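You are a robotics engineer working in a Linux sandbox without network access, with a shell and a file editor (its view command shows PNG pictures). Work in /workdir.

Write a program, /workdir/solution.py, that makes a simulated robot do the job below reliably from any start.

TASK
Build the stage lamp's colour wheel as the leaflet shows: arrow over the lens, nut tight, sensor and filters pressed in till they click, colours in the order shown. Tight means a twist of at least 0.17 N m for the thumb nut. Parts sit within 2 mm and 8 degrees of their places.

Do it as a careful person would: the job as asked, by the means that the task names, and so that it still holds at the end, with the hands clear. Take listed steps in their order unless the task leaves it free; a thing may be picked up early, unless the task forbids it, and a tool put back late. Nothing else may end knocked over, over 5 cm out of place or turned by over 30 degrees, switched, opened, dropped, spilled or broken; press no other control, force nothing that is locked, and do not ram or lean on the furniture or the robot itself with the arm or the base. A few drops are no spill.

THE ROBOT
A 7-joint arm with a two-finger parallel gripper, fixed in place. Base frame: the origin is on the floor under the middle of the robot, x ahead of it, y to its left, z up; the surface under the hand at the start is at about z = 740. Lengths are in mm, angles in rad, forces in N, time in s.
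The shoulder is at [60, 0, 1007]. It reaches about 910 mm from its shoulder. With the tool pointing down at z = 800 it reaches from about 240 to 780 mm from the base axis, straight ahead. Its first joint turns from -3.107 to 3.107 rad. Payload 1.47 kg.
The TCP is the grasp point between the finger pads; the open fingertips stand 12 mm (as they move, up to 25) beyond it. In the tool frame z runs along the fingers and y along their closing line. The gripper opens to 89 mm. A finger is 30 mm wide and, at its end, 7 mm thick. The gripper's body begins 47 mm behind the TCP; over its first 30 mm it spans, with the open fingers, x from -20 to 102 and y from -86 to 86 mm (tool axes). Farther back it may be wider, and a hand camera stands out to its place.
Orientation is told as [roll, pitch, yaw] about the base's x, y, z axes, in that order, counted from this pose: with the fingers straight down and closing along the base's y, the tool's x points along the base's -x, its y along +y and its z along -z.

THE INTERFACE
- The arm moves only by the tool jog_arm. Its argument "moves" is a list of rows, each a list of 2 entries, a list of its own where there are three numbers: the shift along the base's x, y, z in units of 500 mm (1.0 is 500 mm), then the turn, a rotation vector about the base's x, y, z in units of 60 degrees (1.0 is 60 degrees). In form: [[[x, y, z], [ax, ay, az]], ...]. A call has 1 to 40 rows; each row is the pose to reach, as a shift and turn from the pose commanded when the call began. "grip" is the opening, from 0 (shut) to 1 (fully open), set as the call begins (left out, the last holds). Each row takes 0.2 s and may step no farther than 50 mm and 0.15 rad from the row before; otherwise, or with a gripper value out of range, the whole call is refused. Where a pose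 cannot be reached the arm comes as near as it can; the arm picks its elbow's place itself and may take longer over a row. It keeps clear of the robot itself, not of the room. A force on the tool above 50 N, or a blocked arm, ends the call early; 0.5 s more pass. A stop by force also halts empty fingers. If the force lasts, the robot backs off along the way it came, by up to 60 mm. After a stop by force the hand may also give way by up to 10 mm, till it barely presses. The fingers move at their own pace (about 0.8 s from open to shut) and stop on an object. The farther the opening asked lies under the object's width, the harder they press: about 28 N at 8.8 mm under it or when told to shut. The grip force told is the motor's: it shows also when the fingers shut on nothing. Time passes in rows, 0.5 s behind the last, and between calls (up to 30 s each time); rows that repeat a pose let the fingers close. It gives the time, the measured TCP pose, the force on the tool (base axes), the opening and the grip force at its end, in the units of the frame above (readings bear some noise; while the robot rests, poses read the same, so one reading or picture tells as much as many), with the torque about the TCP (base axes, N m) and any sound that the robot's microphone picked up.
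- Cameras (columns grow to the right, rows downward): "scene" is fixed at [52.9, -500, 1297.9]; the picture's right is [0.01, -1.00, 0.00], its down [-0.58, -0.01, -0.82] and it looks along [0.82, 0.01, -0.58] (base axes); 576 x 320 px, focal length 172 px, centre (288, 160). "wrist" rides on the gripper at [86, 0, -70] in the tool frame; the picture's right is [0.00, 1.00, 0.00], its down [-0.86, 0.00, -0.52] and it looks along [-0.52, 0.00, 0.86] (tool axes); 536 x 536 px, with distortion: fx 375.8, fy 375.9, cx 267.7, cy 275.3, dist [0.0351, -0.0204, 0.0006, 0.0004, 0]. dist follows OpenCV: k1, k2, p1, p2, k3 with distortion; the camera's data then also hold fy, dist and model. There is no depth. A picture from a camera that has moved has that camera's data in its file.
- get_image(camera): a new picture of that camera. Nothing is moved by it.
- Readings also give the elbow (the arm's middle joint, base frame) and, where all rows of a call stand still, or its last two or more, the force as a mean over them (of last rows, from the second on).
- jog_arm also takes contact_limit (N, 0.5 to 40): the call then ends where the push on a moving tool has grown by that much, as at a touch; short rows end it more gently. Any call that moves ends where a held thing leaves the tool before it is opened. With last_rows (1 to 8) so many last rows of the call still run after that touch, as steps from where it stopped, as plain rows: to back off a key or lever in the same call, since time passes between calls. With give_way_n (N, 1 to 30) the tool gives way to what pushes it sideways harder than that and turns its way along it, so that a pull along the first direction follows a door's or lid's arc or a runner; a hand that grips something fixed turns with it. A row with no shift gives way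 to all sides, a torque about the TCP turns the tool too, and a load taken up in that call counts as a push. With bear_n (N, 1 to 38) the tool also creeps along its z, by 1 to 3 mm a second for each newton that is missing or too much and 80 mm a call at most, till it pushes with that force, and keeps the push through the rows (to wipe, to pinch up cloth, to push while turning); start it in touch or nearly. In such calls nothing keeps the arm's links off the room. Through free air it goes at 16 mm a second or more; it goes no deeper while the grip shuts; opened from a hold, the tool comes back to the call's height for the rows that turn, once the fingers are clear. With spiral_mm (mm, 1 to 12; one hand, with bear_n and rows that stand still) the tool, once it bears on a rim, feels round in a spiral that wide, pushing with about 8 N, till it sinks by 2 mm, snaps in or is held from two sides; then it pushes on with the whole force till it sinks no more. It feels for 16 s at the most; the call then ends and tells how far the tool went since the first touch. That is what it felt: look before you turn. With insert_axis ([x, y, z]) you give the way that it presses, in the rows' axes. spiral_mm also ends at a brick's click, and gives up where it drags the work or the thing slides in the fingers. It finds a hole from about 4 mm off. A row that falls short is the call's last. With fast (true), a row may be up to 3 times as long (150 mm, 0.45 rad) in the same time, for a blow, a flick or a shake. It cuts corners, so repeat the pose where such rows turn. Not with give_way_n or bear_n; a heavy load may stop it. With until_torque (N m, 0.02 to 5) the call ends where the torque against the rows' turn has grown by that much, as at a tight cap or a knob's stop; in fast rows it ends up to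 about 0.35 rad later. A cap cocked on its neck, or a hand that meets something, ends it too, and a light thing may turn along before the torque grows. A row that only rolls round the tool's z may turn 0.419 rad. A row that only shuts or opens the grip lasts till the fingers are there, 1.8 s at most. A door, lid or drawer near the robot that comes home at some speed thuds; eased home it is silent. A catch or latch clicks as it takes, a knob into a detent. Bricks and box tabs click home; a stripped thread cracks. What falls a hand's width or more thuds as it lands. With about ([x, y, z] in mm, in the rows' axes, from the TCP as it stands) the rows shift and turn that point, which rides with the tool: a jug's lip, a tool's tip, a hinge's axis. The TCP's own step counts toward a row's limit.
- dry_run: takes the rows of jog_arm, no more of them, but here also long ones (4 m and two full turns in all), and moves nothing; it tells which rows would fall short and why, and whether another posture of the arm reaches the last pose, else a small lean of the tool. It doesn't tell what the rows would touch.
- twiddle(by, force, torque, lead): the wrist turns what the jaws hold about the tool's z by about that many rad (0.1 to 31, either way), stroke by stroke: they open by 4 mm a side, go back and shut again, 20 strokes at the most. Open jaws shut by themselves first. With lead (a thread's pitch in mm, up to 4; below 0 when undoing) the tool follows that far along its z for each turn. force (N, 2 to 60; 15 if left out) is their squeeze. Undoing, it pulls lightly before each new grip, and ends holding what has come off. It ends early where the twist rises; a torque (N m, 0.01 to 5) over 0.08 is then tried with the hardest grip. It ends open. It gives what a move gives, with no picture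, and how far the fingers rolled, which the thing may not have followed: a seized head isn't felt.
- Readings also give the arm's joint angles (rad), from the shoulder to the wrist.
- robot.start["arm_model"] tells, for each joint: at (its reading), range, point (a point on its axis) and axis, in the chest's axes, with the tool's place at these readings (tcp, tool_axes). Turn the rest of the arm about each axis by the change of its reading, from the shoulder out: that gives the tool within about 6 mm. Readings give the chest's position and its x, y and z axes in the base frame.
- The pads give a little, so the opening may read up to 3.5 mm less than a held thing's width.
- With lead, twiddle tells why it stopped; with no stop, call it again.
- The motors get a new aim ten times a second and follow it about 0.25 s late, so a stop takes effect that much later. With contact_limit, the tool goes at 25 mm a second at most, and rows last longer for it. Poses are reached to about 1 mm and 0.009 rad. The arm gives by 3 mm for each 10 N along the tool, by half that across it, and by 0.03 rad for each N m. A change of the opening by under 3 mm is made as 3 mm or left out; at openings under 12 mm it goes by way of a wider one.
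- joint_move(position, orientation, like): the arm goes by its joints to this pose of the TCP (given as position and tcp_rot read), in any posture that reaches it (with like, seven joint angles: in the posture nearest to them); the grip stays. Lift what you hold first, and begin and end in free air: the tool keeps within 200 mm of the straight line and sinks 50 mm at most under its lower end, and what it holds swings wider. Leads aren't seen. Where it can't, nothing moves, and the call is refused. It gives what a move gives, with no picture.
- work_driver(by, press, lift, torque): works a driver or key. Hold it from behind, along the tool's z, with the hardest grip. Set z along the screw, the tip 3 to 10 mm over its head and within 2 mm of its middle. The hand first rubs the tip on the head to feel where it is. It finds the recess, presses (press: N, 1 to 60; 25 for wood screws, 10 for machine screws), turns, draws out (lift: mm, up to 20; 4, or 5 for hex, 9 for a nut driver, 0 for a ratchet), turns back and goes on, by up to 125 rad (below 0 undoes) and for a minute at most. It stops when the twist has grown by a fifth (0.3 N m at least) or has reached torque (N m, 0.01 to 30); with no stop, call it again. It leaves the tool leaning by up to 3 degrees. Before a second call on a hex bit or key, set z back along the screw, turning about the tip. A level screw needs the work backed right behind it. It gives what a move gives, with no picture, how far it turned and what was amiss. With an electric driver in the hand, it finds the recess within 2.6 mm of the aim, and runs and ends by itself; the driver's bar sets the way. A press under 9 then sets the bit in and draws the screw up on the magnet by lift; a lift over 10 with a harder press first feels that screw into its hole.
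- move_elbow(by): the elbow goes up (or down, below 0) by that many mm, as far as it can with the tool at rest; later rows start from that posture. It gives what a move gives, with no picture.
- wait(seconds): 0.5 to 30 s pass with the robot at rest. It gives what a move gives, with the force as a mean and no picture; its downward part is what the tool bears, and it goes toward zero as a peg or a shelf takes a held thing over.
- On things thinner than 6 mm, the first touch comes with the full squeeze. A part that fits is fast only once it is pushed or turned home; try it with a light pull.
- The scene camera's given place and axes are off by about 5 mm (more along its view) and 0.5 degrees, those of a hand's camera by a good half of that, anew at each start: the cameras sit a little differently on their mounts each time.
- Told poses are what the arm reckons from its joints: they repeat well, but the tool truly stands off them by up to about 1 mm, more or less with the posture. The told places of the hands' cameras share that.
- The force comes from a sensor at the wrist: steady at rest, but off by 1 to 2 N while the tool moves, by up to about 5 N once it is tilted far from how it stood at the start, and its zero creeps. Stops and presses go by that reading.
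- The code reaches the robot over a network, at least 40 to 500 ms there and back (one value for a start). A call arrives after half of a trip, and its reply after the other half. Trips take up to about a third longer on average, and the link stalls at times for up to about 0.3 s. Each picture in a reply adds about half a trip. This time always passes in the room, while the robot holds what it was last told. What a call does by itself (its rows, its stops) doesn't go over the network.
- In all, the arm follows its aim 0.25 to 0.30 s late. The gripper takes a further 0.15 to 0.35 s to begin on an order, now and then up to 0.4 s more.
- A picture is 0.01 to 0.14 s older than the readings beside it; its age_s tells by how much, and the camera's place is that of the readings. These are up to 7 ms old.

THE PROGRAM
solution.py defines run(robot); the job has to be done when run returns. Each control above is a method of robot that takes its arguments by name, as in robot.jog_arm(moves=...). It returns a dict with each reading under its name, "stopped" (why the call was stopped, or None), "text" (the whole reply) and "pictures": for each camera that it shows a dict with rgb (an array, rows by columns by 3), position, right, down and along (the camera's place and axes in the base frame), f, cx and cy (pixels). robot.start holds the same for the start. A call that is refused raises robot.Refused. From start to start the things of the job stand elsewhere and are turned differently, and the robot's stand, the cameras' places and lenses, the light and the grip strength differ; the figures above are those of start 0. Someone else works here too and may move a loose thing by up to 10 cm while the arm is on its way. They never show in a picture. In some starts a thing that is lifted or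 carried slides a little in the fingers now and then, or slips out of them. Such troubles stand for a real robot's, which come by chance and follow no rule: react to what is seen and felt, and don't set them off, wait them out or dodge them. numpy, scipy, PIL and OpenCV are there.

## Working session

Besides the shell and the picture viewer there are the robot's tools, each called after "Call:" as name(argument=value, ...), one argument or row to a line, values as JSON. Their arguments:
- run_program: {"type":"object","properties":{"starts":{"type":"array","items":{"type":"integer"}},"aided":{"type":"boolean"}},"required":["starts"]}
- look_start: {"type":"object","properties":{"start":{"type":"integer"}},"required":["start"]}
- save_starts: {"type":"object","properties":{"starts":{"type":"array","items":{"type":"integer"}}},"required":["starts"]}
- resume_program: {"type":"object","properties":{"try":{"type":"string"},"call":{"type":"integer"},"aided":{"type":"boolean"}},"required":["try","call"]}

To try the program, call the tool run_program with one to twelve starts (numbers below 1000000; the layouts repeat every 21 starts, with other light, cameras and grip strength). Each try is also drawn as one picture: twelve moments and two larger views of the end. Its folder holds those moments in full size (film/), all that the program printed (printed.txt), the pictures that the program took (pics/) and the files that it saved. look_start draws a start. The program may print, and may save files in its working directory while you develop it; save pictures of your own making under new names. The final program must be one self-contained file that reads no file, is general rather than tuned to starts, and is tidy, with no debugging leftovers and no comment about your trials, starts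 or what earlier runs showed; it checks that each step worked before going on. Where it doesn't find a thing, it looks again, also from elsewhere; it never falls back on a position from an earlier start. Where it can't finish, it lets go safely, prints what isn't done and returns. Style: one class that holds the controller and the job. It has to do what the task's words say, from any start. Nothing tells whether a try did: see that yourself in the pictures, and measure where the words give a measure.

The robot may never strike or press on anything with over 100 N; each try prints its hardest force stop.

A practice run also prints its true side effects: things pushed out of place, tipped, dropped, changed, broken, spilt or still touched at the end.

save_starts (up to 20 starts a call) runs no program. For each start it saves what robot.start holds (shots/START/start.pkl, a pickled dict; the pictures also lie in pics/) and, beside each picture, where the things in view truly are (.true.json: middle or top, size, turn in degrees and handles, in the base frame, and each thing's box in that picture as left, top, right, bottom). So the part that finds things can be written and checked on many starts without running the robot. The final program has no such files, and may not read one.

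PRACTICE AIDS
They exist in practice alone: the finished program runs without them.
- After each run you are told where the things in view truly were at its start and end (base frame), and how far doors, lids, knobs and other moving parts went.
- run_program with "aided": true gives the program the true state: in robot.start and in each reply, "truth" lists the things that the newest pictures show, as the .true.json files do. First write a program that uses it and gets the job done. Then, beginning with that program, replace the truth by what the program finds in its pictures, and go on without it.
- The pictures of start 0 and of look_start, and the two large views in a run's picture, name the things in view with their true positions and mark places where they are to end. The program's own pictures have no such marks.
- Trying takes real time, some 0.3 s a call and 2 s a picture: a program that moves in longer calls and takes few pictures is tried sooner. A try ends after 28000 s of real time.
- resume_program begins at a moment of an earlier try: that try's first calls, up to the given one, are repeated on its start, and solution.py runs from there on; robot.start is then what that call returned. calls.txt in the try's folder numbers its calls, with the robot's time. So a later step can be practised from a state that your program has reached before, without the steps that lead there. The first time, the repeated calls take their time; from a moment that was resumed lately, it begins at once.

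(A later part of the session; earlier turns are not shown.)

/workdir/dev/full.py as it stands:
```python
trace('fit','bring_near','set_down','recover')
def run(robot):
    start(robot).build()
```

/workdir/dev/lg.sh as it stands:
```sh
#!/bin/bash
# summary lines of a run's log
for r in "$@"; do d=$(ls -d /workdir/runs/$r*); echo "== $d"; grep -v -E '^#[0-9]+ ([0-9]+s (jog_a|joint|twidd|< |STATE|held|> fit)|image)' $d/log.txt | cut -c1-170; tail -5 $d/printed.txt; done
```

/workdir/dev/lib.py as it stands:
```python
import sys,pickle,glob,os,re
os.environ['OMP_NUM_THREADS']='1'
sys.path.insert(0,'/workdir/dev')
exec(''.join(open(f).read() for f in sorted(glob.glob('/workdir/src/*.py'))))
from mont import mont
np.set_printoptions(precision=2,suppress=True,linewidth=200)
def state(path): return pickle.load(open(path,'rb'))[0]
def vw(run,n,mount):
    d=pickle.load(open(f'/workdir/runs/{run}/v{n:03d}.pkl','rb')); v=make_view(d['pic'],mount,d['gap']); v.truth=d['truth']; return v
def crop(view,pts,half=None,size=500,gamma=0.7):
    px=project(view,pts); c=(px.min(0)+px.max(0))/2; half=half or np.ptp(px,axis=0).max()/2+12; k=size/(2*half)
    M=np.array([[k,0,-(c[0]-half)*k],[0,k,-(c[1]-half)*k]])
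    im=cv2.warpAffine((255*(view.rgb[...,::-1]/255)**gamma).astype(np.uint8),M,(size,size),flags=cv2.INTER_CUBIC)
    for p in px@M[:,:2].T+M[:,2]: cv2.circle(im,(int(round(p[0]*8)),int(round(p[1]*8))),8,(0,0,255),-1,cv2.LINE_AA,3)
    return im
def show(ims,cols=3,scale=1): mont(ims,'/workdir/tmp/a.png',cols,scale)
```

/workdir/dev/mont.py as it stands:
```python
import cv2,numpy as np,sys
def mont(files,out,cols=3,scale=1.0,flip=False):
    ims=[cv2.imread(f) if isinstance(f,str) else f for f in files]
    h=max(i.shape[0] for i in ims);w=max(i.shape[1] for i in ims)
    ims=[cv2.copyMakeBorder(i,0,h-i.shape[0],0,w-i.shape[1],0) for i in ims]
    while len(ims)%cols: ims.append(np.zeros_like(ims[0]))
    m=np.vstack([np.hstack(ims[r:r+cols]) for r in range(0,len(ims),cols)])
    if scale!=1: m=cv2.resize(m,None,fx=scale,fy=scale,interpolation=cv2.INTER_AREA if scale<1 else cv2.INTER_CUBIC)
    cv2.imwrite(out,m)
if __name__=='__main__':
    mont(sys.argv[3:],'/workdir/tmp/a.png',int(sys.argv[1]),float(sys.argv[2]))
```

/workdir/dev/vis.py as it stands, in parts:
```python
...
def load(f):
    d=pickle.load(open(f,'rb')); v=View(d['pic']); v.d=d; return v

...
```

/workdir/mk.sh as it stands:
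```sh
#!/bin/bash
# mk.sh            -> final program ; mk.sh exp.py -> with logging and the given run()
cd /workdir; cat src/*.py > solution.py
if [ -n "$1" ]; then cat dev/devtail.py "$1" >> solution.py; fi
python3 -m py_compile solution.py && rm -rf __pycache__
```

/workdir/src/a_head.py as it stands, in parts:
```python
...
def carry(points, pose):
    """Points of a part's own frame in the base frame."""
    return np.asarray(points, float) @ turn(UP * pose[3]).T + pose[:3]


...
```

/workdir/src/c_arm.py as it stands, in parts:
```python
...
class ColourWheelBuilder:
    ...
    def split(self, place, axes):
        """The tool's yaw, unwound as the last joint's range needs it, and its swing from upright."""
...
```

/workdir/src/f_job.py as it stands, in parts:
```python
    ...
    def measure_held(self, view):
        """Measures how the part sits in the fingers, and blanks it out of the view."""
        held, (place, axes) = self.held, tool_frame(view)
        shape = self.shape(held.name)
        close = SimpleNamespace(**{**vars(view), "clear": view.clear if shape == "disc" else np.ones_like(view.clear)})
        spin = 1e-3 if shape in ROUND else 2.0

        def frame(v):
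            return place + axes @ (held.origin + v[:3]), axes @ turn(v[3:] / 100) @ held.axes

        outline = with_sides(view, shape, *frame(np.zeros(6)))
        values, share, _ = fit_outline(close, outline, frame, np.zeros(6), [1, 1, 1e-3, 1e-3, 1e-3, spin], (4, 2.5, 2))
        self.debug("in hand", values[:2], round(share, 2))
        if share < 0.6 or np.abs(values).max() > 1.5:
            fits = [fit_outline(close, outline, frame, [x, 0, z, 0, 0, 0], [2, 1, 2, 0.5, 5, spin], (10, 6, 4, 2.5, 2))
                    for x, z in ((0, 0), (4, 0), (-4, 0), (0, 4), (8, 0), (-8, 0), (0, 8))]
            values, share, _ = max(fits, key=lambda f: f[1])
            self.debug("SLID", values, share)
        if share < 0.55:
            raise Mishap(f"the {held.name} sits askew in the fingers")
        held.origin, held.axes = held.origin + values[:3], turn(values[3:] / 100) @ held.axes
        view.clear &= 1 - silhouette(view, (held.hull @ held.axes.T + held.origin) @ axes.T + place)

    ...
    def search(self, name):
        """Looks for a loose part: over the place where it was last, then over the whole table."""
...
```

```bash
cd /workdir && dev/lg.sh 016_start4 | cut -c1-150; cat > tmp/m2.py <<'E'
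exec(open('/workdir/dev/lib.py').read())
for r in ['016_start0','016_start1','016_start3','016_start4','014_start2']:
    s=state(f'/workdir/runs/{r}/state_prep.pkl')
    f=sorted(glob.glob(f'/workdir/runs/{r}/v*.pkl'))[5]
    d=pickle.load(open(f,'rb'))
    for x in d['truth']:
        if x['name']=='motor plate': print(r,x, s['parts']['plate'], carry([13.5,10,0],s['parts']['plate']))
E
python3 tmp/m2.py
```

```text
== /workdir/runs/016_start4
#24 70s locate barrel [564.85   4.9  739.48  -0.  ] 0.8926174496644296
#30 78s MISHAP the fingers missed the barrel
#30 78s > recover barrel
#35 86s locate barrel [478.03  33.55 739.48  -0.  ] 0.912751677852349
#42 95s in hand [-1.25  0.47] 1.0
#42 95s base [466.63 170.76 739.48   1.12] 0.9109311740890689
#46 101s touch barrel [-0.64  0.08  6.6 ]
#47 102s touch barrel [-0.64 -0.12  6.6 ]
#49 106s spiral [-1.24 -0.12 -0.3 ] None
#52 109s check barrel [-0.54 -0.46  0.   -0.  ] 0.9463087248322147
#54 113s locate sensor [558.74 -94.21 739.48   0.06] 1.0
#58 120s > set_down
#61 129s set down [ 0.15 -0.06  0.  ]
#65 136s locate sensor [ 549.41 -161.93  739.48    2.84] 0.8928571428571429
#71 144s > set_down
#75 153s set down [ 0.29 -0.07  1.35]
#79 158s locate sensor [ 530.8  -160.2   739.48   -0.32] 1.0
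#86 169s in hand [-1.21  0.3 ] 0.87
#86 169s base [466.18 171.16 739.48   1.12] 0.8878504672897196
#91 176s touch sensor [0.2  0.05 8.7 ]
#92 178s touch sensor [ 0.2  -0.65  8.1 ]
#94 182s spiral [-0.2  -0.05  1.4 ] None
#104 198s press sensor 32.5 0.8705575477411003 snap [-6.01 -3.71  0.  ] [-0.2 -2.1 32.1]
#108 202s check sensor [-0.05 -0.46  0.   -0.  ] 1.0
#108 202s > bring_near disc
#110 207s locate disc [726.87 465.34 739.48   5.5 ] 0.8515625
#115 215s > set_down
#119 224s set down [0.72 0.12 0.6 ]
#123 229s locate disc [351.54 339.69 739.48   5.75] 0.8669724770642202
#130 240s in hand [-0.18  0.04] 0.48
#130 240s SLID [ 0.12  0.35 -1.21  0.31 -0.12  0.36] 0.8670694864048338
#130 240s base [466.53 171.2  739.48   1.12] 0.70561017929439
#136 253s touch disc [ 0.34 -0.19  0.91]
#139 255s check disc [ 0.06 -0.92  0.   -0.  ] 0.7419354838709677
#141 260s locate collar [623.39 130.28 739.48  -0.  ] 1.0
#148 269s in hand [-0.96  0.43] 0.98
#148 269s base [467.05 170.46 794.68   1.12] 0.8276762402088773
#151 276s touch collar [ 0.19 -0.55 -0.4 ]
#154 279s check collar [ 1.17 -0.51  0.   -0.  ] 0.9333333333333333
#156 282s locate nut [481.68 390.77 739.48  -0.  ] 1.0
#162 289s in hand [-0.58  0.44] 0.81
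#162 289s base [467.06 170.4  794.68   1.12] 0.8040712468193384
#165 294s touch nut [-0.3  -0.22  8.5 ]
#166 295s touch nut [-0.3  -0.32  8.3 ]
#168 304s spiral [-0.1  -0.32  6.1 ] None
#176 464s check nut [ 0.06 -0.55  0.   -0.  ] 0.9104477611940298
#178 467s locate green [433.61 420.64 739.48   0.  ] 0.9841269841269841
#187 478s in hand [0.15 0.38] 0.94
#187 478s base [466.93 170.93 794.68   1.12] 0.884375
#190 483s touch green [-0.12 -0.28  1.3 ]
#197 494s press green 19.5 0.17928281703632365 snap [-3.91 -1.51  0.  ] [-2.4 -0.9 18.6]
#201 498s check green [ 0.24 -0.72 -0.    0.  ] 0.9682539682539683
#203 502s locate yellow [392.07 -44.65 739.48  -0.  ] 0.873015873015873
#210 512s in hand [-0.67  0.47] 0.81
#210 512s base [466.57 170.23 794.68   1.12] 0.8765822784810127
#215 520s touch yellow [-0.48  0.68  1.2 ]
#223 534s press yellow 26.0 -0.004152312417090798 snap [-5.23 -2.19  0.  ] [-4.4 -1.8 25.5]
#227 538s check yellow [-0.11  0.19  0.   -0.  ] 0.8174603174603174
#229 542s locate orange [658.23 186.06 739.48   0.  ] 0.9206349206349206
#237 552s in hand [-0.76  0.36] 0.94
#237 552s base [466.97 170.4  794.68   1.12] 0.9505208333333334
#240 557s touch orange [ 0.08 -0.86  3.1 ]
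#241 558s touch orange [ 0.28 -0.96  3.  ]
#243 566s spiral [-0.52 -0.46  1.2 ] None
#253 583s press orange 32.5 -0.020756744085588252 snap [-6.56 -3.23  0.  ] [-3.8 -2.  33.2]
#257 587s check orange [ 0.54 -0.23  0.   -0.  ] 0.6984126984126984
#257 587s > bring_near red
#259 592s locate red [ 776.48 -192.49  739.48    0.  ] 0.9761904761904762
#264 599s > set_down
#266 604s set down [ 0.94  0.21 -0.1 ]
#270 608s locate red [ 650.88 -180.38  739.48    0.  ] 0.9285714285714286
#279 620s in hand [-0.86  0.41] 0.97
#279 620s base [467.57 169.92 794.68   1.12] 0.9423963133640553
#283 626s touch red [0.67 0.14 2.7 ]
#284 628s touch red [0.27 0.24 2.6 ]
#286 646s spiral [-0.83 -0.06  2.4 ] None
#294 660s press red 26.0 0.3958086778231973 snap [-5.27 -2.57  0.  ] [-3.3 -1.6 25.1]
#298 664s check red [-2.  -0.5  0.  -0. ] 0.9365079365079365
#300 666s locate pink [418.53 504.76 739.48   0.  ] 0.8253968253968254
#307 676s in hand [-1.09  0.33] 0.82
#307 676s base [467.04 170.48 794.68   1.12] 0.8366445916114791
#311 682s touch pink [-0.15 -0.06  1.2 ]
#322 699s press pink 32.5 0.29578435119515234 snap [-7.45 -2.68  0.  ] [-2.4 -2.5 31.5]
#326 703s check pink [-0.14 -0.55  0.    0.  ] 0.9206349206349206
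#328 707s locate purple [711.76 -30.59 739.48   0.  ] 0.9444444444444444
#334 716s in hand [-0.8   0.44] 0.96
#334 716s base [466.58 170.15 794.68   1.13] 0.8113207547169812
#338 723s touch purple [-1.22 -0.1   1.3 ]
#349 740s press purple 32.5 0.3957487030692164 snap [-7.14 -2.01  0.  ] [-3.4 -0.4 31.9]
#353 744s check purple [ 0.03 -0.48  0.   -0.  ] 0.9126984126984127
#355 748s locate blue [ 759.97 -136.83  739.48    0.  ] 0.9523809523809523
#361 757s in hand [-0.85  0.43] 0.95
#361 757s base [466.71 170.04 794.68   1.13] 0.8236775818639799
#365 765s touch blue [-0.51  0.17  1.11]
#373 778s press blue 19.5 0.3957160236913069 snap [-3.71 -1.02  0.  ] [-2.  -0.5 18.2]
#377 782s check blue [-0.53 -0.28  0.   -0.  ] 0.8571428571428571
#379 785s locate teal [738.08 211.24 739.48  -0.  ] 0.9920634920634921
#385 793s in hand [-0.09  0.29] 0.95
#385 793s base [466.6  170.07 794.68   1.13] 0.8853211009174312
#389 800s touch teal [-0.23  0.45  1.4 ]
#399 815s press teal 26.0 0.19568048110716063 snap [-5.38 -1.67  0.  ] [-1.9  0.7 24.9]
#403 820s check teal [ 0.09 -0.12  0.   -0.  ] 0.9841269841269841
the fingers missed the barrel
016_start0 {'name': 'motor plate', 'centre': [600.0, 182.0, 786.0], 'size': [197.0, 140.0, 92.0], 'yaw': -179.0, 'tilt': 0, 'foot_top_z': [740.0, 832.0]} [612.76 192.84 739.8    3.17] [599.5  182.53 739.8 ]
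016_start1 {'name': 'motor plate', 'centre': [632.0, 5.0, 786.0], 'size': [197.0, 140.0, 92.0], 'yaw': -80.0, 'tilt': 0, 'foot_top_z': [740.0, 832.0]} [619.77  17.34 739.58   4.88] [631.84   5.66 739.58]
016_start3 {'name': 'motor plate', 'centre': [399.0, 64.0, 786.0], 'size': [197.0, 140.0, 92.0], 'yaw': -53.0, 'tilt': 0, 'foot_top_z': [740.0, 832.0]} [381.92  69.03 740.16   5.35] [397.99  64.12 740.16]
016_start4 {'name': 'motor plate', 'centre': [463.0, 188.0, 786.0], 'size': [197.0, 140.0, 92.0], 'yaw': 64.0, 'tilt': 0, 'foot_top_z': [740.0, 832.0]} [466.51 171.14 739.48   1.12] [463.35 187.65 739.48]
014_start2 {'name': 'motor plate', 'centre': [583.0, 84.0, 786.0], 'size': [197.0, 140.0, 92.0], 'yaw': -96.0, 'tilt': 0, 'foot_top_z': [740.0, 832.0]} [574.9   98.02 739.68   4.61] [583.41  83.53 739.68]
```

```bash
cd /workdir && cat > tmp/m3.py <<'E'
import re,glob,sys,numpy as np
np.set_printoptions(precision=2,suppress=True)
for r in sys.argv[1:]:
  for d in sorted(glob.glob(f'/workdir/runs/{r}*')):
    print(d); yaw=0; F=None
    num=lambda s:np.array([float(x) for x in re.findall(r'-?\d+\.?\d*(?:e-?\d+)?',s)])
    out=''
    for l in open(d+'/log.txt'):
        m=re.search(r' r\[(.*?)\] F\[(.*?)\]',l)
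        if m: yaw=num(m.group(1))[2]; F=num(m.group(2))
        X=np.array([-np.cos(yaw),-np.sin(yaw)]); Y=np.array([-np.sin(yaw),np.cos(yaw)])
        t=lambda v:np.array([v[:2]@X,v[:2]@Y,v[2]])
        if ' in hand ' in l: out+='\n  hand '+str(num(l.split('in hand')[1]))
        if ' SLID ' in l: out+=' SLID'+str(num(l.split('SLID')[1])[:3])
        if ' touch ' in l: out+=' '+l.split()[3]+' '+str(t(num(l[l.index('['):])))+' F'+str(t(F)[:2].round(1))
        if ' spiral [' in l: out+=' SPIRAL '+str(t(num(l[l.index('['):])))
        if ' check ' in l: out+=' chk'+str(t(num(l[l.index('['):]))[:2])
    print(out)
E
python3 tmp/m3.py 014 015 016
```

```text
/workdir/runs/014_start2

  hand [ 0.39 -0.07 -1.   -0.28 -0.4  -0.    0.99] barrel [ 0.01 -0.43 -0.2 ] F[ 0.1 -0.2] chk[ 0.61 -0.2 ]
  hand [-1.1   0.28  1.85 -0.18  2.23 -0.08  0.67] sensor [-0.9  -0.21  1.1 ] F[-0.8  0.5] chk[-0.05 -0.17]
  hand [ 0.9  -0.06 -0.8  -0.1  -0.22 -0.11  0.86] disc [-0.26  0.29 16.1 ] F[-0.1 -0. ] SPIRAL [-0.42 -0.33 -0.1 ] chk[-0.06  0.17]
  hand [-0.53 -0.04 -0.15 -0.01 -0.29 -0.    0.94] collar [-0.14  0.01 -0.3 ] F[-0.4  0.2] chk[0.08 0.46]
  hand [-0.46 -0.06 -0.21 -0.03 -0.43 -0.    1.  ] nut [-0.28 -0.46  7.8 ] F[-0.3 -0.3] SPIRAL [-0.85 -0.67  5.7 ]
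/workdir/runs/015_start2
 chk[-0.79 -0.17]
  hand [-0.36 -0.1   0.    0.   -0.    0.    0.9  -1.3  -0.12  0.74 -0.   -1.29
  0.    0.89] green [-1.04 -0.54  3.  ] F[-1.6  0.1] green [-0.82 -0.58  1.6 ] F[-1.2  0.8] chk[-0.64 -0.37]
  hand [-0.56  0.05 -0.   -0.   -0.    0.    0.83 -0.65  0.08  0.03 -0.06 -0.94
 -0.    0.86]
  hand [-0.24  0.03 -0.   -0.   -0.   -0.    0.86 -0.54  0.06  0.21 -0.08 -1.3
 -0.    0.9 ]
  hand [-0.03  0.07  0.   -0.   -0.    0.    0.86 -0.85  0.03  0.66 -0.02 -1.27
 -0.    0.9 ] yellow [-0.57 -0.16  2.  ] F[-1.   0.5] chk[ 0.57 -0.05]
  hand [ 0.03 -0.08  0.    0.   -0.   -0.    0.94 -0.63 -0.11  0.54 -0.01 -0.89
 -0.    0.94] orange [-0.05 -0.61  2.7 ] F[-1.  -0.8] orange [ 0.34 -0.49  1.7 ] F[-1.8 -0.9] chk[-0.11 -0.42]
  hand [-0.53 -0.08  0.   -0.    0.   -0.    0.94 -1.68 -0.03  0.95 -0.04 -1.24
 -0.    0.92] red [-0.32 -0.13  1.3 ] F[-0.8 -0.6] chk[-0.11  0.21]
  hand [-0.1  -0.09  0.    0.    0.   -0.    0.91 -0.03  0.18  2.25 -0.24  8.21
  0.    0.74] pink [-0.67 -0.19  0.8 ] F[-0.7  0.7] chk[-0.15 -0.12]
  hand [-0.09 -0.12  0.    0.    0.   -0.    0.91 -0.89 -0.15  0.68  0.04 -0.83
  0.    0.95] purple [-0.47 -0.49  1.4 ] F[-1.4  0.1] chk[-0.02 -0.64]
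  hand [-0.5  -0.14  0.   -0.    0.   -0.    0.89 -1.24 -0.1   0.62  0.03 -0.77
  0.    0.92] blue [-0.34  0.23  1.2 ] F[-0.9 -0.6] chk[0.29 0.03]
  hand [-0.03  0.02  0.   -0.    0.   -0.    0.93 -1.09  0.04  0.88 -0.08 -1.49
 -0.    0.92] teal [-0.16  0.15  1.2 ] F[-0.4 -1.1] chk[-0.49  0.24]
/workdir/runs/016_start0

  hand [-0.09 -0.19  1.  ] barrel [-0.64  0.3  -0.1 ] F[-0.   0.1] chk[-0.16 -0.11]
  hand [-0.52 -0.23  1.  ] sensor [-0.62  0.1   1.41] F[-0.2  0.1] chk[-0.2 -0.1]
  hand [ 0.04 -0.1   0.76] disc [-0.49 -0.39 -0.3 ] F[-0.2  0.4] chk[-0.38  0.29]
  hand [ 0.25 -0.19  0.95] collar [ 0.42 -0.57  0.2 ] F[0.  0.2] chk[ 0.27 -0.68]
  hand [-0.15 -0.25  0.8 ] nut [-0.38 -0.43  5.8 ] F[ 0.  -0.1] chk[-0.29 -0.32]
  hand [ 0.1  -0.23  0.92] green [ 0.   -0.09  1.1 ] F[-0.1 -0.4] chk[ 0.02 -0.43]
  hand [ 0.5  -0.19  0.86] yellow [0.07 0.22 1.1 ] F[-0.  -0.2] chk[-0.01 -0.06]
  hand [ 0.28 -0.17  0.87] orange [0.12 0.85 1.41] F[ 0.2 -0.5] chk[-0.03  0.26]
  hand [ 0.44 -0.19  0.88] red [-0.29 -0.78  1.3 ] F[-0.5  0.5] chk[0.07 0.09]
  hand [ 0.09 -0.14  0.84] pink [0.23 0.4  0.7 ] F[-0.4 -0.5] chk[0.29 0.07]
  hand [ 0.09 -0.18  0.95] purple [0.08 0.02 1.  ] F[-0.1 -0.8] chk[ 0.02 -0.31]
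  hand [-0.2  -0.16  0.87] blue [ 0.26 -0.37  0.8 ] F[-0.5  0.3] chk[-0.11 -0.18]
  hand [-0.15 -0.23  0.96] teal [-0.63 -0.22  0.6 ] F[-0.6  0.1] chk[0.47 0.03]
/workdir/runs/016_start1

  hand [ 0.09 -0.13  0.97] barrel [ 0.24 -0.5   0.3 ] F[-0.   0.3] chk[-0.01 -0.49]
  hand [ 0.19 -0.45  0.92] sensor [-0.45 -0.14  1.3 ] F[ 0.3 -0.9] chk[0.29 0.1 ]
  hand [-0.2  -0.12  0.7 ] disc [-0.29 -0.44  6.5 ] F[-0.4 -0.8] disc [-0.17 -0.63  6.2 ] F[-0.3 -0.4] SPIRAL [ 0.62 -0.29  6.  ]
  hand [ 0.32 -0.08  0.15] SLID[-0.42  0.02  5.5 ] disc [-0.02 -0.5   0.6 ] F[-0.6 -0.6] chk[-0.26 -0.39]
  hand [-0.47 -0.17  0.92] collar [ 0.68  0.22 -0.3 ] F[0.2 0.1] chk[0.89 0.19]
  hand [-0.24 -0.2   0.76] nut [-0.49  0.24  5.8 ] F[0.3 0. ] chk[0.08 0.22]
  hand [ 0.37 -0.06  0.84] green [-0.12 -0.02  2.7 ] F[-0.1 -1. ] green [-0.15 -0.38  2.  ] F[-0.5 -0.4] chk[-1.01  0.04]
  hand [-0.   -0.07  0.92] yellow [-0.21 -0.01  1.7 ] F[ 0.2 -0.4] chk[0.11 0.13]
  hand [ 0.03 -0.08  0.94] orange [-0.28  0.28  0.8 ] F[-0.  -0.2] chk[-0.55  0.38]
  hand [-0.33 -0.03  0.95] red [-0.28  0.36  1.01] F[0.4 0.1] chk[-0.73 -0.06]
  hand [ 0.02 -0.04  0.82] pink [ 0.26 -0.43  0.8 ] F[ 0.1 -1.3] chk[0.98 0.09]
  hand [ 0.33 -0.09  0.94] purple [0.39 0.07 0.8 ] F[ 0.5 -0.6] chk[-0.05 -0.2 ]
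  hand [ 0.26 -0.09  0.95] blue [0.24 0.1  1.1 ] F[ 1.  -0.2] chk[-0.1   0.03]
  hand [ 0.37 -0.19  0.95] teal [-0.32  0.27  1.3 ] F[0.7 0.9] chk[0.12 0.05]
/workdir/runs/016_start3

  hand [-0.14  0.38  0.98] barrel [-0.25  0.25 -0.1 ] F[0.  0.3] chk[ 0.06 -0.9 ]
  hand [0.2  0.04 0.74] sensor [ 0.19 -0.12  1.  ] F[-0.2 -0.4] chk[-0.13  0.42]
  hand [0.01 0.49 0.45] SLID[ 0.67  0.28 -1.2 ] disc [-0.2   0.22  0.9 ] F[0.2 0.6] chk[-0.02 -0.41]
  hand [0.39 0.21 1.  ] collar [ 0.18  0.46 -0.1 ] F[0.3 0.1] chk[ 0.26 -0.23]
  hand [-0.1   0.21  0.82] nut [-0.67  0.44  5.9 ] F[0.6 0.2] chk[-0.03  0.41]
  hand [-0.13  0.22  0.92] green [-0.24  0.4   1.  ] F[0.6 0.2] chk[-0.36  0.11]
  hand [0.3  0.18 0.86] yellow [-0.49  0.2   2.4 ] F[-0.2  1.2] chk[-0.54  0.1 ]
  hand [0.17 0.19 0.93] orange [-0.47  0.15  1.1 ] F[-0.7  1. ] chk[-0.1   0.14]
  hand [0.15 0.27 0.92] red [-0.54  0.44  3.  ] F[-2.  1.] red [-0.73  0.55  0.8 ] F[-1.7  0.7] chk[-0.16  0.3 ]
  hand [0.18 0.46 0.85] pink [-0.46  0.14  1.3 ] F[0.4 1. ] chk[ 0.42 -0.14]
  hand [0.08 0.19 0.95] purple [0.11 0.47 1.  ] F[-0.6  1. ] chk[ 0.02 -0.28]
  hand [0.2  0.23 0.96] blue [-0.25  0.48  2.6 ] F[-1.2  0.4] blue [-0.26  0.7   1.3 ] F[-0.8  0.5] chk[-0.06 -0.18]
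  hand [-0.1   0.33  0.86] teal [ 0.22 -0.09  2.  ] F[0.9 0.2] chk[-0.38  0.38]
/workdir/runs/016_start4

  hand [-1.25  0.47  1.  ] barrel [-0.61  0.21  6.6 ] F[-0.4 -0. ] barrel [-0.52  0.39  6.6 ] F[-0.5 -0.2] SPIRAL [-1.06  0.66 -0.3 ] chk[-0.29  0.65]
  hand [-1.21  0.3   0.87] sensor [0.13 0.16 8.7 ] F[-0.7 -0.1] sensor [-0.5   0.46  8.1 ] F[-0.6 -0.3] SPIRAL [-0.13 -0.16  1.4 ] chk[-0.44  0.16]
  hand [-0.18  0.04  0.48] SLID[ 0.12  0.35 -1.21] disc [-0.39  0.04  0.91] F[ 0.4 -0.2] chk[-0.59 -0.71]
  hand [-0.96  0.43  0.98] collar [-0.04  0.58 -0.4 ] F[-0.4  0.3] chk[0.88 0.92]
  hand [-0.58  0.44  0.81] nut [-0.36  0.09  8.5 ] F[-0.5  0.5] nut [-0.4   0.18  8.3 ] F[-0.2  0.4] SPIRAL [-0.22  0.26  6.1 ] chk[-0.45  0.32]
  hand [0.15 0.38 0.94] green [-0.29 -0.09  1.3 ] F[-0.1 -0.3] chk[-0.7  0.3]
  hand [-0.67  0.47  0.81] yellow [-0.83  0.01  1.2 ] F[-0.6  0.8] chk[-0.22 -0.02]
  hand [-0.76  0.36  0.94] orange [0.31 0.81 3.1 ] F[-0.4  0. ] orange [0.52 0.85 3.  ] F[-0.4  0. ] SPIRAL [-0.38  0.58  1.2 ] chk[0.58 0.08]
  hand [-0.86  0.41  0.97] red [0.67 0.15 2.7 ] F[-0.  -0.7] red [ 0.34 -0.11  2.6 ] F[ 0.7 -0.5] SPIRAL [-0.79 -0.27  2.4 ] chk[-2.03 -0.35]
  hand [-1.09  0.33  0.82] pink [-0.02 -0.16  1.2 ] F[-0.2 -0.1] chk[-0.49 -0.28]
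  hand [-0.8   0.44  0.96] purple [-0.94  0.79  1.3 ] F[-0.3 -0. ] chk[0.3  0.38]
  hand [-0.85  0.43  0.95] blue [-0.49 -0.21  1.11] F[-0.1  0.2] chk[-0.55  0.23]
  hand [-0.09  0.29  0.95] teal [ 0.15 -0.48  1.4 ] F[-0.1  0.2] chk[-0.02  0.15]
```

```bash
cd /workdir && python3 - <<'E'
p='src/f_job.py'; s=open(p).read()
s=s.replace("""            self.debug("SLID", values, share)
""","""            self.debug("SLID", values, share)
        else:
            values[:2] = 0
""")
open(p,'w').write(s)
E
./mk.sh dev/full.py
```

```text
(no output)
```

Call:
run_program(
  starts=[5,6,7,8,9,10,11,12],
  aided=true,
)

```text
start 5: the program crashed; ended at 98 s after 38 calls; force stops 0; side effects: none; picture: runs/017_start5/film.png
truly, at the start (base frame, mm): motor plate middle [418.0, 182.0, 786.0], turned -95.0 degrees; lens barrel middle [663.0, 79.0, 755.0], turned 105.0 degrees; wheel disc middle [631.0, 581.0, 749.0], turned -97.0 degrees; clamp collar middle [778.0, -26.0, 744.0], turned -22.0 degrees; wheel sensor middle [611.0, 257.0, 747.0], turned -148.0 degrees; red filter middle [563.0, -9.0, 747.0], turned 117.0 degrees; orange filter middle [404.0, 623.0, 747.0], turned 161.0 degrees; yellow filter middle [594.0, 131.0, 747.0], turned 172.0 degrees; green filter middle [452.0, 516.0, 747.0], turned -162.0 degrees; teal filter middle [537.0, 406.0, 747.0], turned -130.0 degrees; blue filter middle [574.0, 66.0, 747.0], turned -174.0 degrees; purple filter middle [685.0, 228.0, 747.0], turned 177.0 degrees; pink filter middle [627.0, 354.0, 747.0], turned -66.0 degrees
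truly, at the end (base frame, mm): motor plate middle [418.0, 182.0, 786.0], turned -95.0 degrees; lens barrel middle [558.0, 242.0, 757.0], turned -123.0 degrees; wheel disc middle [631.0, 581.0, 749.0], turned -97.0 degrees; clamp collar middle [778.0, -26.0, 744.0], turned -22.0 degrees; wheel sensor middle [611.0, 257.0, 747.0], turned -148.0 degrees; red filter middle [563.0, -9.0, 747.0], turned 117.0 degrees; orange filter middle [404.0, 623.0, 747.0], turned 161.0 degrees; yellow filter middle [594.0, 131.0, 747.0], turned 172.0 degrees; green filter middle [452.0, 516.0, 747.0], turned -162.0 degrees; teal filter middle [537.0, 406.0, 747.0], turned -130.0 degrees; blue filter middle [574.0, 66.0, 747.0], turned -174.0 degrees; purple filter middle [685.0, 228.0, 747.0], turned 177.0 degrees; pink filter middle [627.0, 354.0, 747.0], turned -66.0 degrees; new impeller middle [480.0, -575.0, 753.0], turned -90.0 degrees
the barrel slipped out of the fingers
Traceback (most recent call last):
  File "solution.py", line 1160, in build
    self.fit(name)
    ~~~~~~~~^^^^^^
  File "solution.py", line 1207, in g
    say(self,'>',name,*[x for x in a if isinstance(x,(str,int,float))]); r=f(self,*a,**k)
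                                                                           ~^^^^^^^^^^^^^
  File "solution.py", line 1214, in g
    def g(self,*a): r=f(self,*a); save(self,tag(*a)); return r
                      ~^^^^^^^^^
  File "solution.py", line 1125, in fit
    self.insert(name)
    ~~~~~~~~~~~^^^^^^
  File "solution.py", line 1046, in insert
    self.travel(place + over - axes[:, 0] * (95 if name == "disc" else 10), axes)
    ~~~~~~~~~~~^^^^^^^^^^^^^^^^^^^^^^^^^^^^^^^^^^^^^^^^^^^^^^^^^^^^^^^^^^^^^^^^^^
  File "solution.py", line 688, in travel
    arrived = self.move(*ends[1], **options)
  File "solution.py", line 633, in move
    self.note(self.robot.jog_arm(moves=rows, **options))
    ~~~~~~~~~^^^^^^^^^^^^^^^^^^^^^^^^^^^^^^^^^^^^^^^^^^^
  File "solution.py", line 616, in note
    raise Mishap(f"the {name} slipped out of the fingers")
<run_path>.Mishap: the barrel slipped out of the fingers

During handling of the above exception, another exception occurred:

Traceback (most recent call last):
  File "solution.py", line 1219, in run
    start(robot).build()
    ~~~~~~~~~~~~~~~~~~^^
  File "solution.py", line 1164, in build
    self.recover(name)
    ~~~~~~~~~~~~^^^^^^
  File "solution.py", line 1207, in g
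    say(self,'>',name,*[x for x in a if isinstance(x,(str,int,float))]); r=f(self,*a,**k)
                                                                           ~^^^^^^^^^^^^^
  File "solution.py", line 1150, in recover
    self.search(name)
    ~~~~~~~~~~~^^^^^^
  File "solution.py", line 1143, in search
    raise RuntimeError(f"{name} lost")
RuntimeError: barrel lost

start 6: the program ran to its end; ended at 705 s after 390 calls; force stops 0; side effects: none; picture: runs/017_start6/film.png
truly, at the start (base frame, mm): motor plate middle [583.0, 173.0, 786.0], turned 84.0 degrees; lens barrel middle [564.0, -62.0, 755.0], turned -73.0 degrees; wheel disc middle [585.0, 394.0, 749.0], turned -172.0 degrees; clamp collar middle [632.0, -7.0, 744.0], turned 85.0 degrees; wheel sensor middle [373.0, 33.0, 747.0], turned 162.0 degrees; thumb nut middle [398.0, 284.0, 747.0], turned 120.0 degrees; red filter middle [717.0, -95.0, 747.0], turned 73.0 degrees; orange filter middle [417.0, 177.0, 747.0], turned 144.0 degrees; yellow filter middle [701.0, 206.0, 747.0], turned 166.0 degrees; green filter middle [439.0, 388.0, 747.0], turned -53.0 degrees; teal filter middle [597.0, 590.0, 747.0], turned 97.0 degrees; blue filter middle [339.0, 122.0, 747.0], turned 72.0 degrees; purple filter middle [732.0, 56.0, 747.0], turned -99.0 degrees; pink filter middle [381.0, 453.0, 747.0], turned 165.0 degrees
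truly, at the end (base frame, mm): motor plate middle [583.0, 172.0, 786.0], turned 84.0 degrees; lens barrel middle [540.0, 163.0, 764.0], turned -83.0 degrees; wheel disc middle [592.0, 157.0, 804.0], turned 84.0 degrees; clamp collar middle [593.0, 158.0, 817.0], turned 100.0 degrees; wheel sensor middle [601.0, 249.0, 776.0], turned 84.0 degrees; thumb nut middle [591.0, 158.0, 829.0], turned 81.0 degrees; red filter middle [555.0, 195.0, 802.0], turned 126.0 degrees; orange filter middle [588.0, 209.0, 802.0], turned 117.0 degrees; yellow filter middle [622.0, 199.0, 802.0], turned 109.0 degrees; green filter middle [642.0, 170.0, 802.0], turned 1.0 degrees; teal filter middle [638.0, 135.0, 802.0], turned 111.0 degrees; blue filter middle [613.0, 110.0, 802.0], turned 76.0 degrees; purple filter middle [577.0, 107.0, 802.0], turned -150.0 degrees; pink filter middle [548.0, 128.0, 802.0], turned 58.0 degrees; leaflet middle [884.0, 70.0, 873.0], turned -94.0 degrees
the barrel slipped out of the fingers
the yellow is not where it was

start 7: the program ran to its end; ended at 776 s after 357 calls; force stops 0; side effects: none; picture: runs/017_start7/film.png
truly, at the start (base frame, mm): motor plate middle [545.0, 187.0, 786.0], turned -90.0 degrees; lens barrel middle [427.0, 5.0, 755.0], turned -74.0 degrees; wheel disc middle [765.0, 478.0, 749.0], turned 168.0 degrees; clamp collar middle [580.0, 12.0, 744.0], turned 151.0 degrees; wheel sensor middle [682.0, -85.0, 747.0], turned -41.0 degrees; thumb nut middle [697.0, 183.0, 747.0], turned -8.0 degrees; red filter middle [429.0, 234.0, 747.0], turned 62.0 degrees; orange filter middle [603.0, 417.0, 747.0], turned -178.0 degrees; yellow filter middle [456.0, 322.0, 747.0], turned 49.0 degrees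; green filter middle [540.0, 510.0, 747.0], turned 128.0 degrees; teal filter middle [283.0, 388.0, 747.0], turned -112.0 degrees; blue filter middle [426.0, 129.0, 747.0], turned 151.0 degrees; purple filter middle [509.0, -6.0, 747.0], turned 103.0 degrees; pink filter middle [671.0, 259.0, 747.0], turned 158.0 degrees
truly, at the end (base frame, mm): motor plate middle [545.0, 187.0, 786.0], turned -90.0 degrees; lens barrel middle [587.0, 200.0, 764.0], turned -74.0 degrees; wheel disc middle [535.0, 200.0, 804.0], turned -90.0 degrees; clamp collar middle [536.0, 200.0, 817.0], turned 174.0 degrees; wheel sensor middle [535.0, 108.0, 776.0], turned -90.0 degrees; thumb nut middle [535.0, 200.0, 829.0], turned -21.0 degrees; red filter middle [575.0, 167.0, 802.0], turned 101.0 degrees; orange filter middle [544.0, 149.0, 802.0], turned 151.0 degrees; yellow filter middle [509.0, 155.0, 802.0], turned -21.0 degrees; green filter middle [486.0, 183.0, 802.0], turned -172.0 degrees; teal filter middle [487.0, 218.0, 802.0], turned -102.0 degrees; blue filter middle [510.0, 245.0, 802.0], turned 161.0 degrees; purple filter middle [545.0, 251.0, 802.0], turned 94.0 degrees; pink filter middle [575.0, 233.0, 802.0], turned 88.0 degrees; leaflet middle [859.0, 160.0, 873.0], turned -90.0 degrees

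start 8: the program ran to its end; ended at 704 s after 357 calls; force stops 0; side effects: none; picture: runs/017_start8/film.png
truly, at the start (base frame, mm): motor plate middle [516.0, 280.0, 786.0], turned -167.0 degrees; lens barrel middle [556.0, -48.0, 755.0], turned -117.0 degrees; wheel disc middle [727.0, 420.0, 749.0], turned -92.0 degrees; clamp collar middle [687.0, 73.0, 744.0], turned 104.0 degrees; wheel sensor middle [419.0, 47.0, 747.0], turned 90.0 degrees; thumb nut middle [453.0, 130.0, 747.0], turned 114.0 degrees; red filter middle [632.0, 145.0, 747.0], turned 144.0 degrees; orange filter middle [396.0, 511.0, 747.0], turned 57.0 degrees; yellow filter middle [568.0, 38.0, 747.0], turned -144.0 degrees; green filter middle [624.0, 539.0, 747.0], turned 33.0 degrees; teal filter middle [712.0, 222.0, 747.0], turned -149.0 degrees; blue filter middle [706.0, 153.0, 747.0], turned 88.0 degrees; pink filter middle [604.0, 425.0, 747.0], turned 40.0 degrees
truly, at the end (base frame, mm): motor plate middle [517.0, 280.0, 786.0], turned -168.0 degrees; lens barrel middle [539.0, 241.0, 764.0], turned -4.0 degrees; wheel disc middle [528.0, 292.0, 804.0], turned -167.0 degrees; clamp collar middle [529.0, 293.0, 817.0], turned 126.0 degrees; wheel sensor middle [438.0, 273.0, 776.0], turned -168.0 degrees; thumb nut middle [528.0, 293.0, 829.0], turned 111.0 degrees; red filter middle [504.0, 246.0, 802.0], turned 107.0 degrees; orange filter middle [480.0, 272.0, 802.0], turned 109.0 degrees; yellow filter middle [479.0, 308.0, 802.0], turned -71.0 degrees; green filter middle [624.0, 539.0, 747.0], turned 33.0 degrees; teal filter middle [535.0, 344.0, 802.0], turned -175.0 degrees; blue filter middle [566.0, 328.0, 802.0], turned 31.0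 degrees; purple filter middle [580.0, 295.0, 802.0], turned -137.0 degrees; pink filter middle [570.0, 261.0, 802.0], turned 53.0 degrees; leaflet middle [909.0, 160.0, 873.0], turned -90.0 degrees
the green is not where it was
the green is not where it was
the green is not where it was
the green is not where it was

start 9: the program ran to its end; ended at 830 s after 449 calls; force stops 0; side effects: none; picture: runs/017_start9/film.png
truly, at the start (base frame, mm): motor plate middle [413.0, 7.0, 786.0], turned 87.0 degrees; lens barrel middle [744.0, -260.0, 755.0], turned -148.0 degrees; wheel disc middle [693.0, 418.0, 749.0], turned 81.0 degrees; clamp collar middle [601.0, -18.0, 744.0], turned -5.0 degrees; wheel sensor middle [570.0, -177.0, 747.0], turned 95.0 degrees; thumb nut middle [597.0, 42.0, 747.0], turned 89.0 degrees; red filter middle [564.0, -71.0, 747.0], turned 16.0 degrees; orange filter middle [607.0, 173.0, 747.0], turned -26.0 degrees; yellow filter middle [644.0, 79.0, 747.0], turned -167.0 degrees; green filter middle [490.0, 321.0, 747.0], turned 105.0 degrees; teal filter middle [712.0, 186.0, 747.0], turned 29.0 degrees; blue filter middle [532.0, 73.0, 747.0], turned -68.0 degrees; purple filter middle [707.0, 101.0, 747.0], turned 68.0 degrees; pink filter middle [565.0, 384.0, 747.0], turned -74.0 degrees
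truly, at the end (base frame, mm): motor plate middle [413.0, 7.0, 786.0], turned 87.0 degrees; lens barrel middle [370.0, -4.0, 764.0], turned -134.0 degrees; wheel disc middle [423.0, -7.0, 804.0], turned 87.0 degrees; clamp collar middle [423.0, -6.0, 817.0], turned -6.0 degrees; wheel sensor middle [427.0, 85.0, 776.0], turned 87.0 degrees; thumb nut middle [422.0, -7.0, 829.0], turned 78.0 degrees; red filter middle [385.0, 29.0, 802.0], turned 74.0 degrees; orange filter middle [417.0, 45.0, 802.0], turned -38.0 degrees; yellow filter middle [451.0, 37.0, 802.0], turned 151.0 degrees; green filter middle [473.0, 8.0, 802.0], turned -7.0 degrees; teal filter middle [471.0, -27.0, 802.0], turned 76.0 degrees; blue filter middle [447.0, -53.0, 802.0], turned -51.0 degrees; purple filter middle [411.0, -57.0, 802.0], turned 36.0 degrees; pink filter middle [381.0, -38.0, 802.0], turned -167.0 degrees; leaflet middle [871.0, 42.0, 873.0], turned -91.0 degrees
the red does not go into its place
the purple does not go into its place

start 10: the program ran to its end; ended at 712 s after 389 calls; force stops 0; side effects: none; picture: runs/017_start10/film.png
truly, at the start (base frame, mm): motor plate middle [537.0, 198.0, 786.0], turned 162.0 degrees; lens barrel middle [563.0, 20.0, 755.0], turned -103.0 degrees; wheel disc middle [473.0, 498.0, 749.0], turned 89.0 degrees; clamp collar middle [650.0, 28.0, 744.0], turned 4.0 degrees; wheel sensor middle [587.0, -96.0, 747.0], turned -32.0 degrees; thumb nut middle [593.0, 504.0, 747.0], turned 108.0 degrees; orange filter middle [408.0, 380.0, 747.0], turned -80.0 degrees; yellow filter middle [515.0, -183.0, 747.0], turned 65.0 degrees; green filter middle [657.0, -44.0, 747.0], turned 20.0 degrees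; teal filter middle [543.0, 363.0, 747.0], turned -73.0 degrees; blue filter middle [411.0, 21.0, 747.0], turned 53.0 degrees; pink filter middle [714.0, 202.0, 747.0], turned 14.0 degrees
truly, at the end (base frame, mm): motor plate middle [538.0, 198.0, 786.0], turned 162.0 degrees; lens barrel middle [537.0, 154.0, 764.0], turned -32.0 degrees; wheel disc middle [554.0, 204.0, 804.0], turned 162.0 degrees; clamp collar middle [555.0, 202.0, 817.0], turned 27.0 degrees; wheel sensor middle [466.0, 232.0, 776.0], turned 162.0 degrees; thumb nut middle [554.0, 203.0, 829.0], turned 64.0 degrees; red filter middle [510.0, 176.0, 802.0], turned -138.0 degrees; orange filter middle [502.0, 211.0, 802.0], turned -48.0 degrees; yellow filter middle [519.0, 242.0, 802.0], turned 126.0 degrees; green filter middle [552.0, 256.0, 802.0], turned 21.0 degrees; teal filter middle [586.0, 245.0, 802.0], turned -150.0 degrees; blue filter middle [605.0, 214.0, 802.0], turned 155.0 degrees; purple filter middle [600.0, 179.0, 802.0], turned 109.0 degrees; pink filter middle [573.0, 155.0, 802.0], turned 15.0 degrees; leaflet middle [871.0, 182.0, 873.0], turned -88.0 degrees
the nut slipped out of the fingers
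the yellow did not click
the yellow cannot be reached
the yellow cannot be reached
the yellow cannot be reached

start 11: the program crashed; ended at 215 s after 104 calls; force stops 0; side effects: none; picture: runs/017_start11/film.png
truly, at the start (base frame, mm): motor plate middle [553.0, 82.0, 786.0], turned 7.0 degrees; lens barrel middle [788.0, 6.0, 755.0], turned -8.0 degrees; wheel disc middle [652.0, 404.0, 749.0], turned 53.0 degrees; clamp collar middle [730.0, -206.0, 744.0], turned 59.0 degrees; wheel sensor middle [692.0, -131.0, 747.0], turned 124.0 degrees; thumb nut middle [760.0, 182.0, 747.0], turned -155.0 degrees; red filter middle [434.0, -153.0, 747.0], turned -83.0 degrees; orange filter middle [719.0, 232.0, 747.0], turned -79.0 degrees; yellow filter middle [823.0, 189.0, 747.0], turned 109.0 degrees; green filter middle [722.0, -29.0, 747.0], turned -3.0 degrees; teal filter middle [572.0, 261.0, 747.0], turned 42.0 degrees; blue filter middle [794.0, -123.0, 747.0], turned 128.0 degrees; purple filter middle [581.0, -82.0, 747.0], turned 12.0 degrees; pink filter middle [787.0, 291.0, 747.0], turned -132.0 degrees
truly, at the end (base frame, mm): motor plate middle [553.0, 82.0, 786.0], turned 7.0 degrees; lens barrel middle [534.0, 122.0, 764.0], turned 87.0 degrees; wheel disc middle [652.0, 404.0, 749.0], turned 53.0 degrees; wheel sensor middle [606.0, 38.0, 776.0], turned 2.0 degrees; thumb nut middle [760.0, 182.0, 747.0], turned -155.0 degrees; red filter middle [434.0, -153.0, 747.0], turned -83.0 degrees; orange filter middle [719.0, 232.0, 747.0], turned -79.0 degrees; yellow filter middle [823.0, 189.0, 747.0], turned 109.0 degrees; teal filter middle [572.0, 261.0, 747.0], turned 42.0 degrees; pink filter middle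 [787.0, 291.0, 747.0], turned -132.0 degrees
the fingers missed the barrel
the sensor slipped out of the fingers
Traceback (most recent call last):
  File "solution.py", line 1160, in build
    self.fit(name)
    ~~~~~~~~^^^^^^
  File "solution.py", line 1207, in g
    say(self,'>',name,*[x for x in a if isinstance(x,(str,int,float))]); r=f(self,*a,**k)
                                                                           ~^^^^^^^^^^^^^
  File "solution.py", line 1214, in g
    def g(self,*a): r=f(self,*a); save(self,tag(*a)); return r
                      ~^^^^^^^^^
  File "solution.py", line 1125, in fit
    self.insert(name)
    ~~~~~~~~~~~^^^^^^
  File "solution.py", line 1046, in insert
    self.travel(place + over - axes[:, 0] * (95 if name == "disc" else 10), axes)
    ~~~~~~~~~~~^^^^^^^^^^^^^^^^^^^^^^^^^^^^^^^^^^^^^^^^^^^^^^^^^^^^^^^^^^^^^^^^^^
  File "solution.py", line 688, in travel
    arrived = self.move(*ends[1], **options)
  File "solution.py", line 633, in move
    self.note(self.robot.jog_arm(moves=rows, **options))
    ~~~~~~~~~^^^^^^^^^^^^^^^^^^^^^^^^^^^^^^^^^^^^^^^^^^^
  File "solution.py", line 616, in note
    raise Mishap(f"the {name} slipped out of the fingers")
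<run_path>.Mishap: the sensor slipped out of the fingers

During handling of the above exception, another exception occurred:

Traceback (most recent call last):
  File "solution.py", line 1219, in run
    start(robot).build()
    ~~~~~~~~~~~~~~~~~~^^
  File "solution.py", line 1164, in build
    self.recover(name)
    ~~~~~~~~~~~~^^^^^^
  File "solution.py", line 1207, in g
    say(self,'>',name,*[x for x in a if isinstance(x,(str,int,float))]); r=f(self,*a,**k)
                                                                           ~^^^^^^^^^^^^^
  File "solution.py", line 1150, in recover
    self.search(name)
    ~~~~~~~~~~~^^^^^^
  File "solution.py", line 1143, in search
    raise RuntimeError(f"{name} lost")
RuntimeError: sensor lost

start 12: the program ran to its end; ended at 676 s after 360 calls; force stops 0; side effects: none; picture: runs/017_start12/film.png
truly, at the start (base frame, mm): motor plate middle [496.0, 146.0, 786.0], turned -165.0 degrees; lens barrel middle [705.0, 243.0, 755.0], turned 10.0 degrees; wheel disc middle [729.0, 442.0, 749.0], turned -82.0 degrees; clamp collar middle [717.0, -98.0, 744.0], turned 160.0 degrees; wheel sensor middle [527.0, -9.0, 747.0], turned -165.0 degrees; thumb nut middle [649.0, 204.0, 747.0], turned -173.0 degrees; red filter middle [606.0, -155.0, 747.0], turned 44.0 degrees; orange filter middle [570.0, 405.0, 747.0], turned -137.0 degrees; yellow filter middle [448.0, -157.0, 747.0], turned -113.0 degrees; green filter middle [658.0, 53.0, 747.0], turned 143.0 degrees; teal filter middle [525.0, 349.0, 747.0], turned -11.0 degrees; blue filter middle [655.0, -25.0, 747.0], turned -178.0 degrees; purple filter middle [459.0, -37.0, 747.0], turned -78.0 degrees; pink filter middle [377.0,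 485.0, 747.0], turned -63.0 degrees
truly, at the end (base frame, mm): motor plate middle [496.0, 146.0, 786.0], turned -165.0 degrees; lens barrel middle [520.0, 109.0, 764.0], turned -86.0 degrees; wheel disc middle [507.0, 159.0, 804.0], turned -165.0 degrees; clamp collar middle [506.0, 159.0, 817.0], turned -171.0 degrees; wheel sensor middle [417.0, 136.0, 776.0], turned -166.0 degrees; thumb nut middle [506.0, 159.0, 829.0], turned 170.0 degrees; red filter middle [485.0, 112.0, 802.0], turned 39.0 degrees; orange filter middle [460.0, 138.0, 802.0], turned 118.0 degrees; yellow filter middle [457.0, 173.0, 802.0], turned -18.0 degrees; green filter middle [477.0, 202.0, 802.0], turned 168.0 degrees; teal filter middle [511.0, 211.0, 802.0], turned -55.0 degrees; blue filter middle [544.0, 196.0, 802.0], turned 138.0 degrees; purple filter middle [559.0, 164.0, 802.0], turned 26.0 degrees; pink filter middle [550.0, 130.0, 802.0], turned -69.0 degrees; leaflet middle [909.0, 110.0, 873.0], turned -90.0 degrees
```

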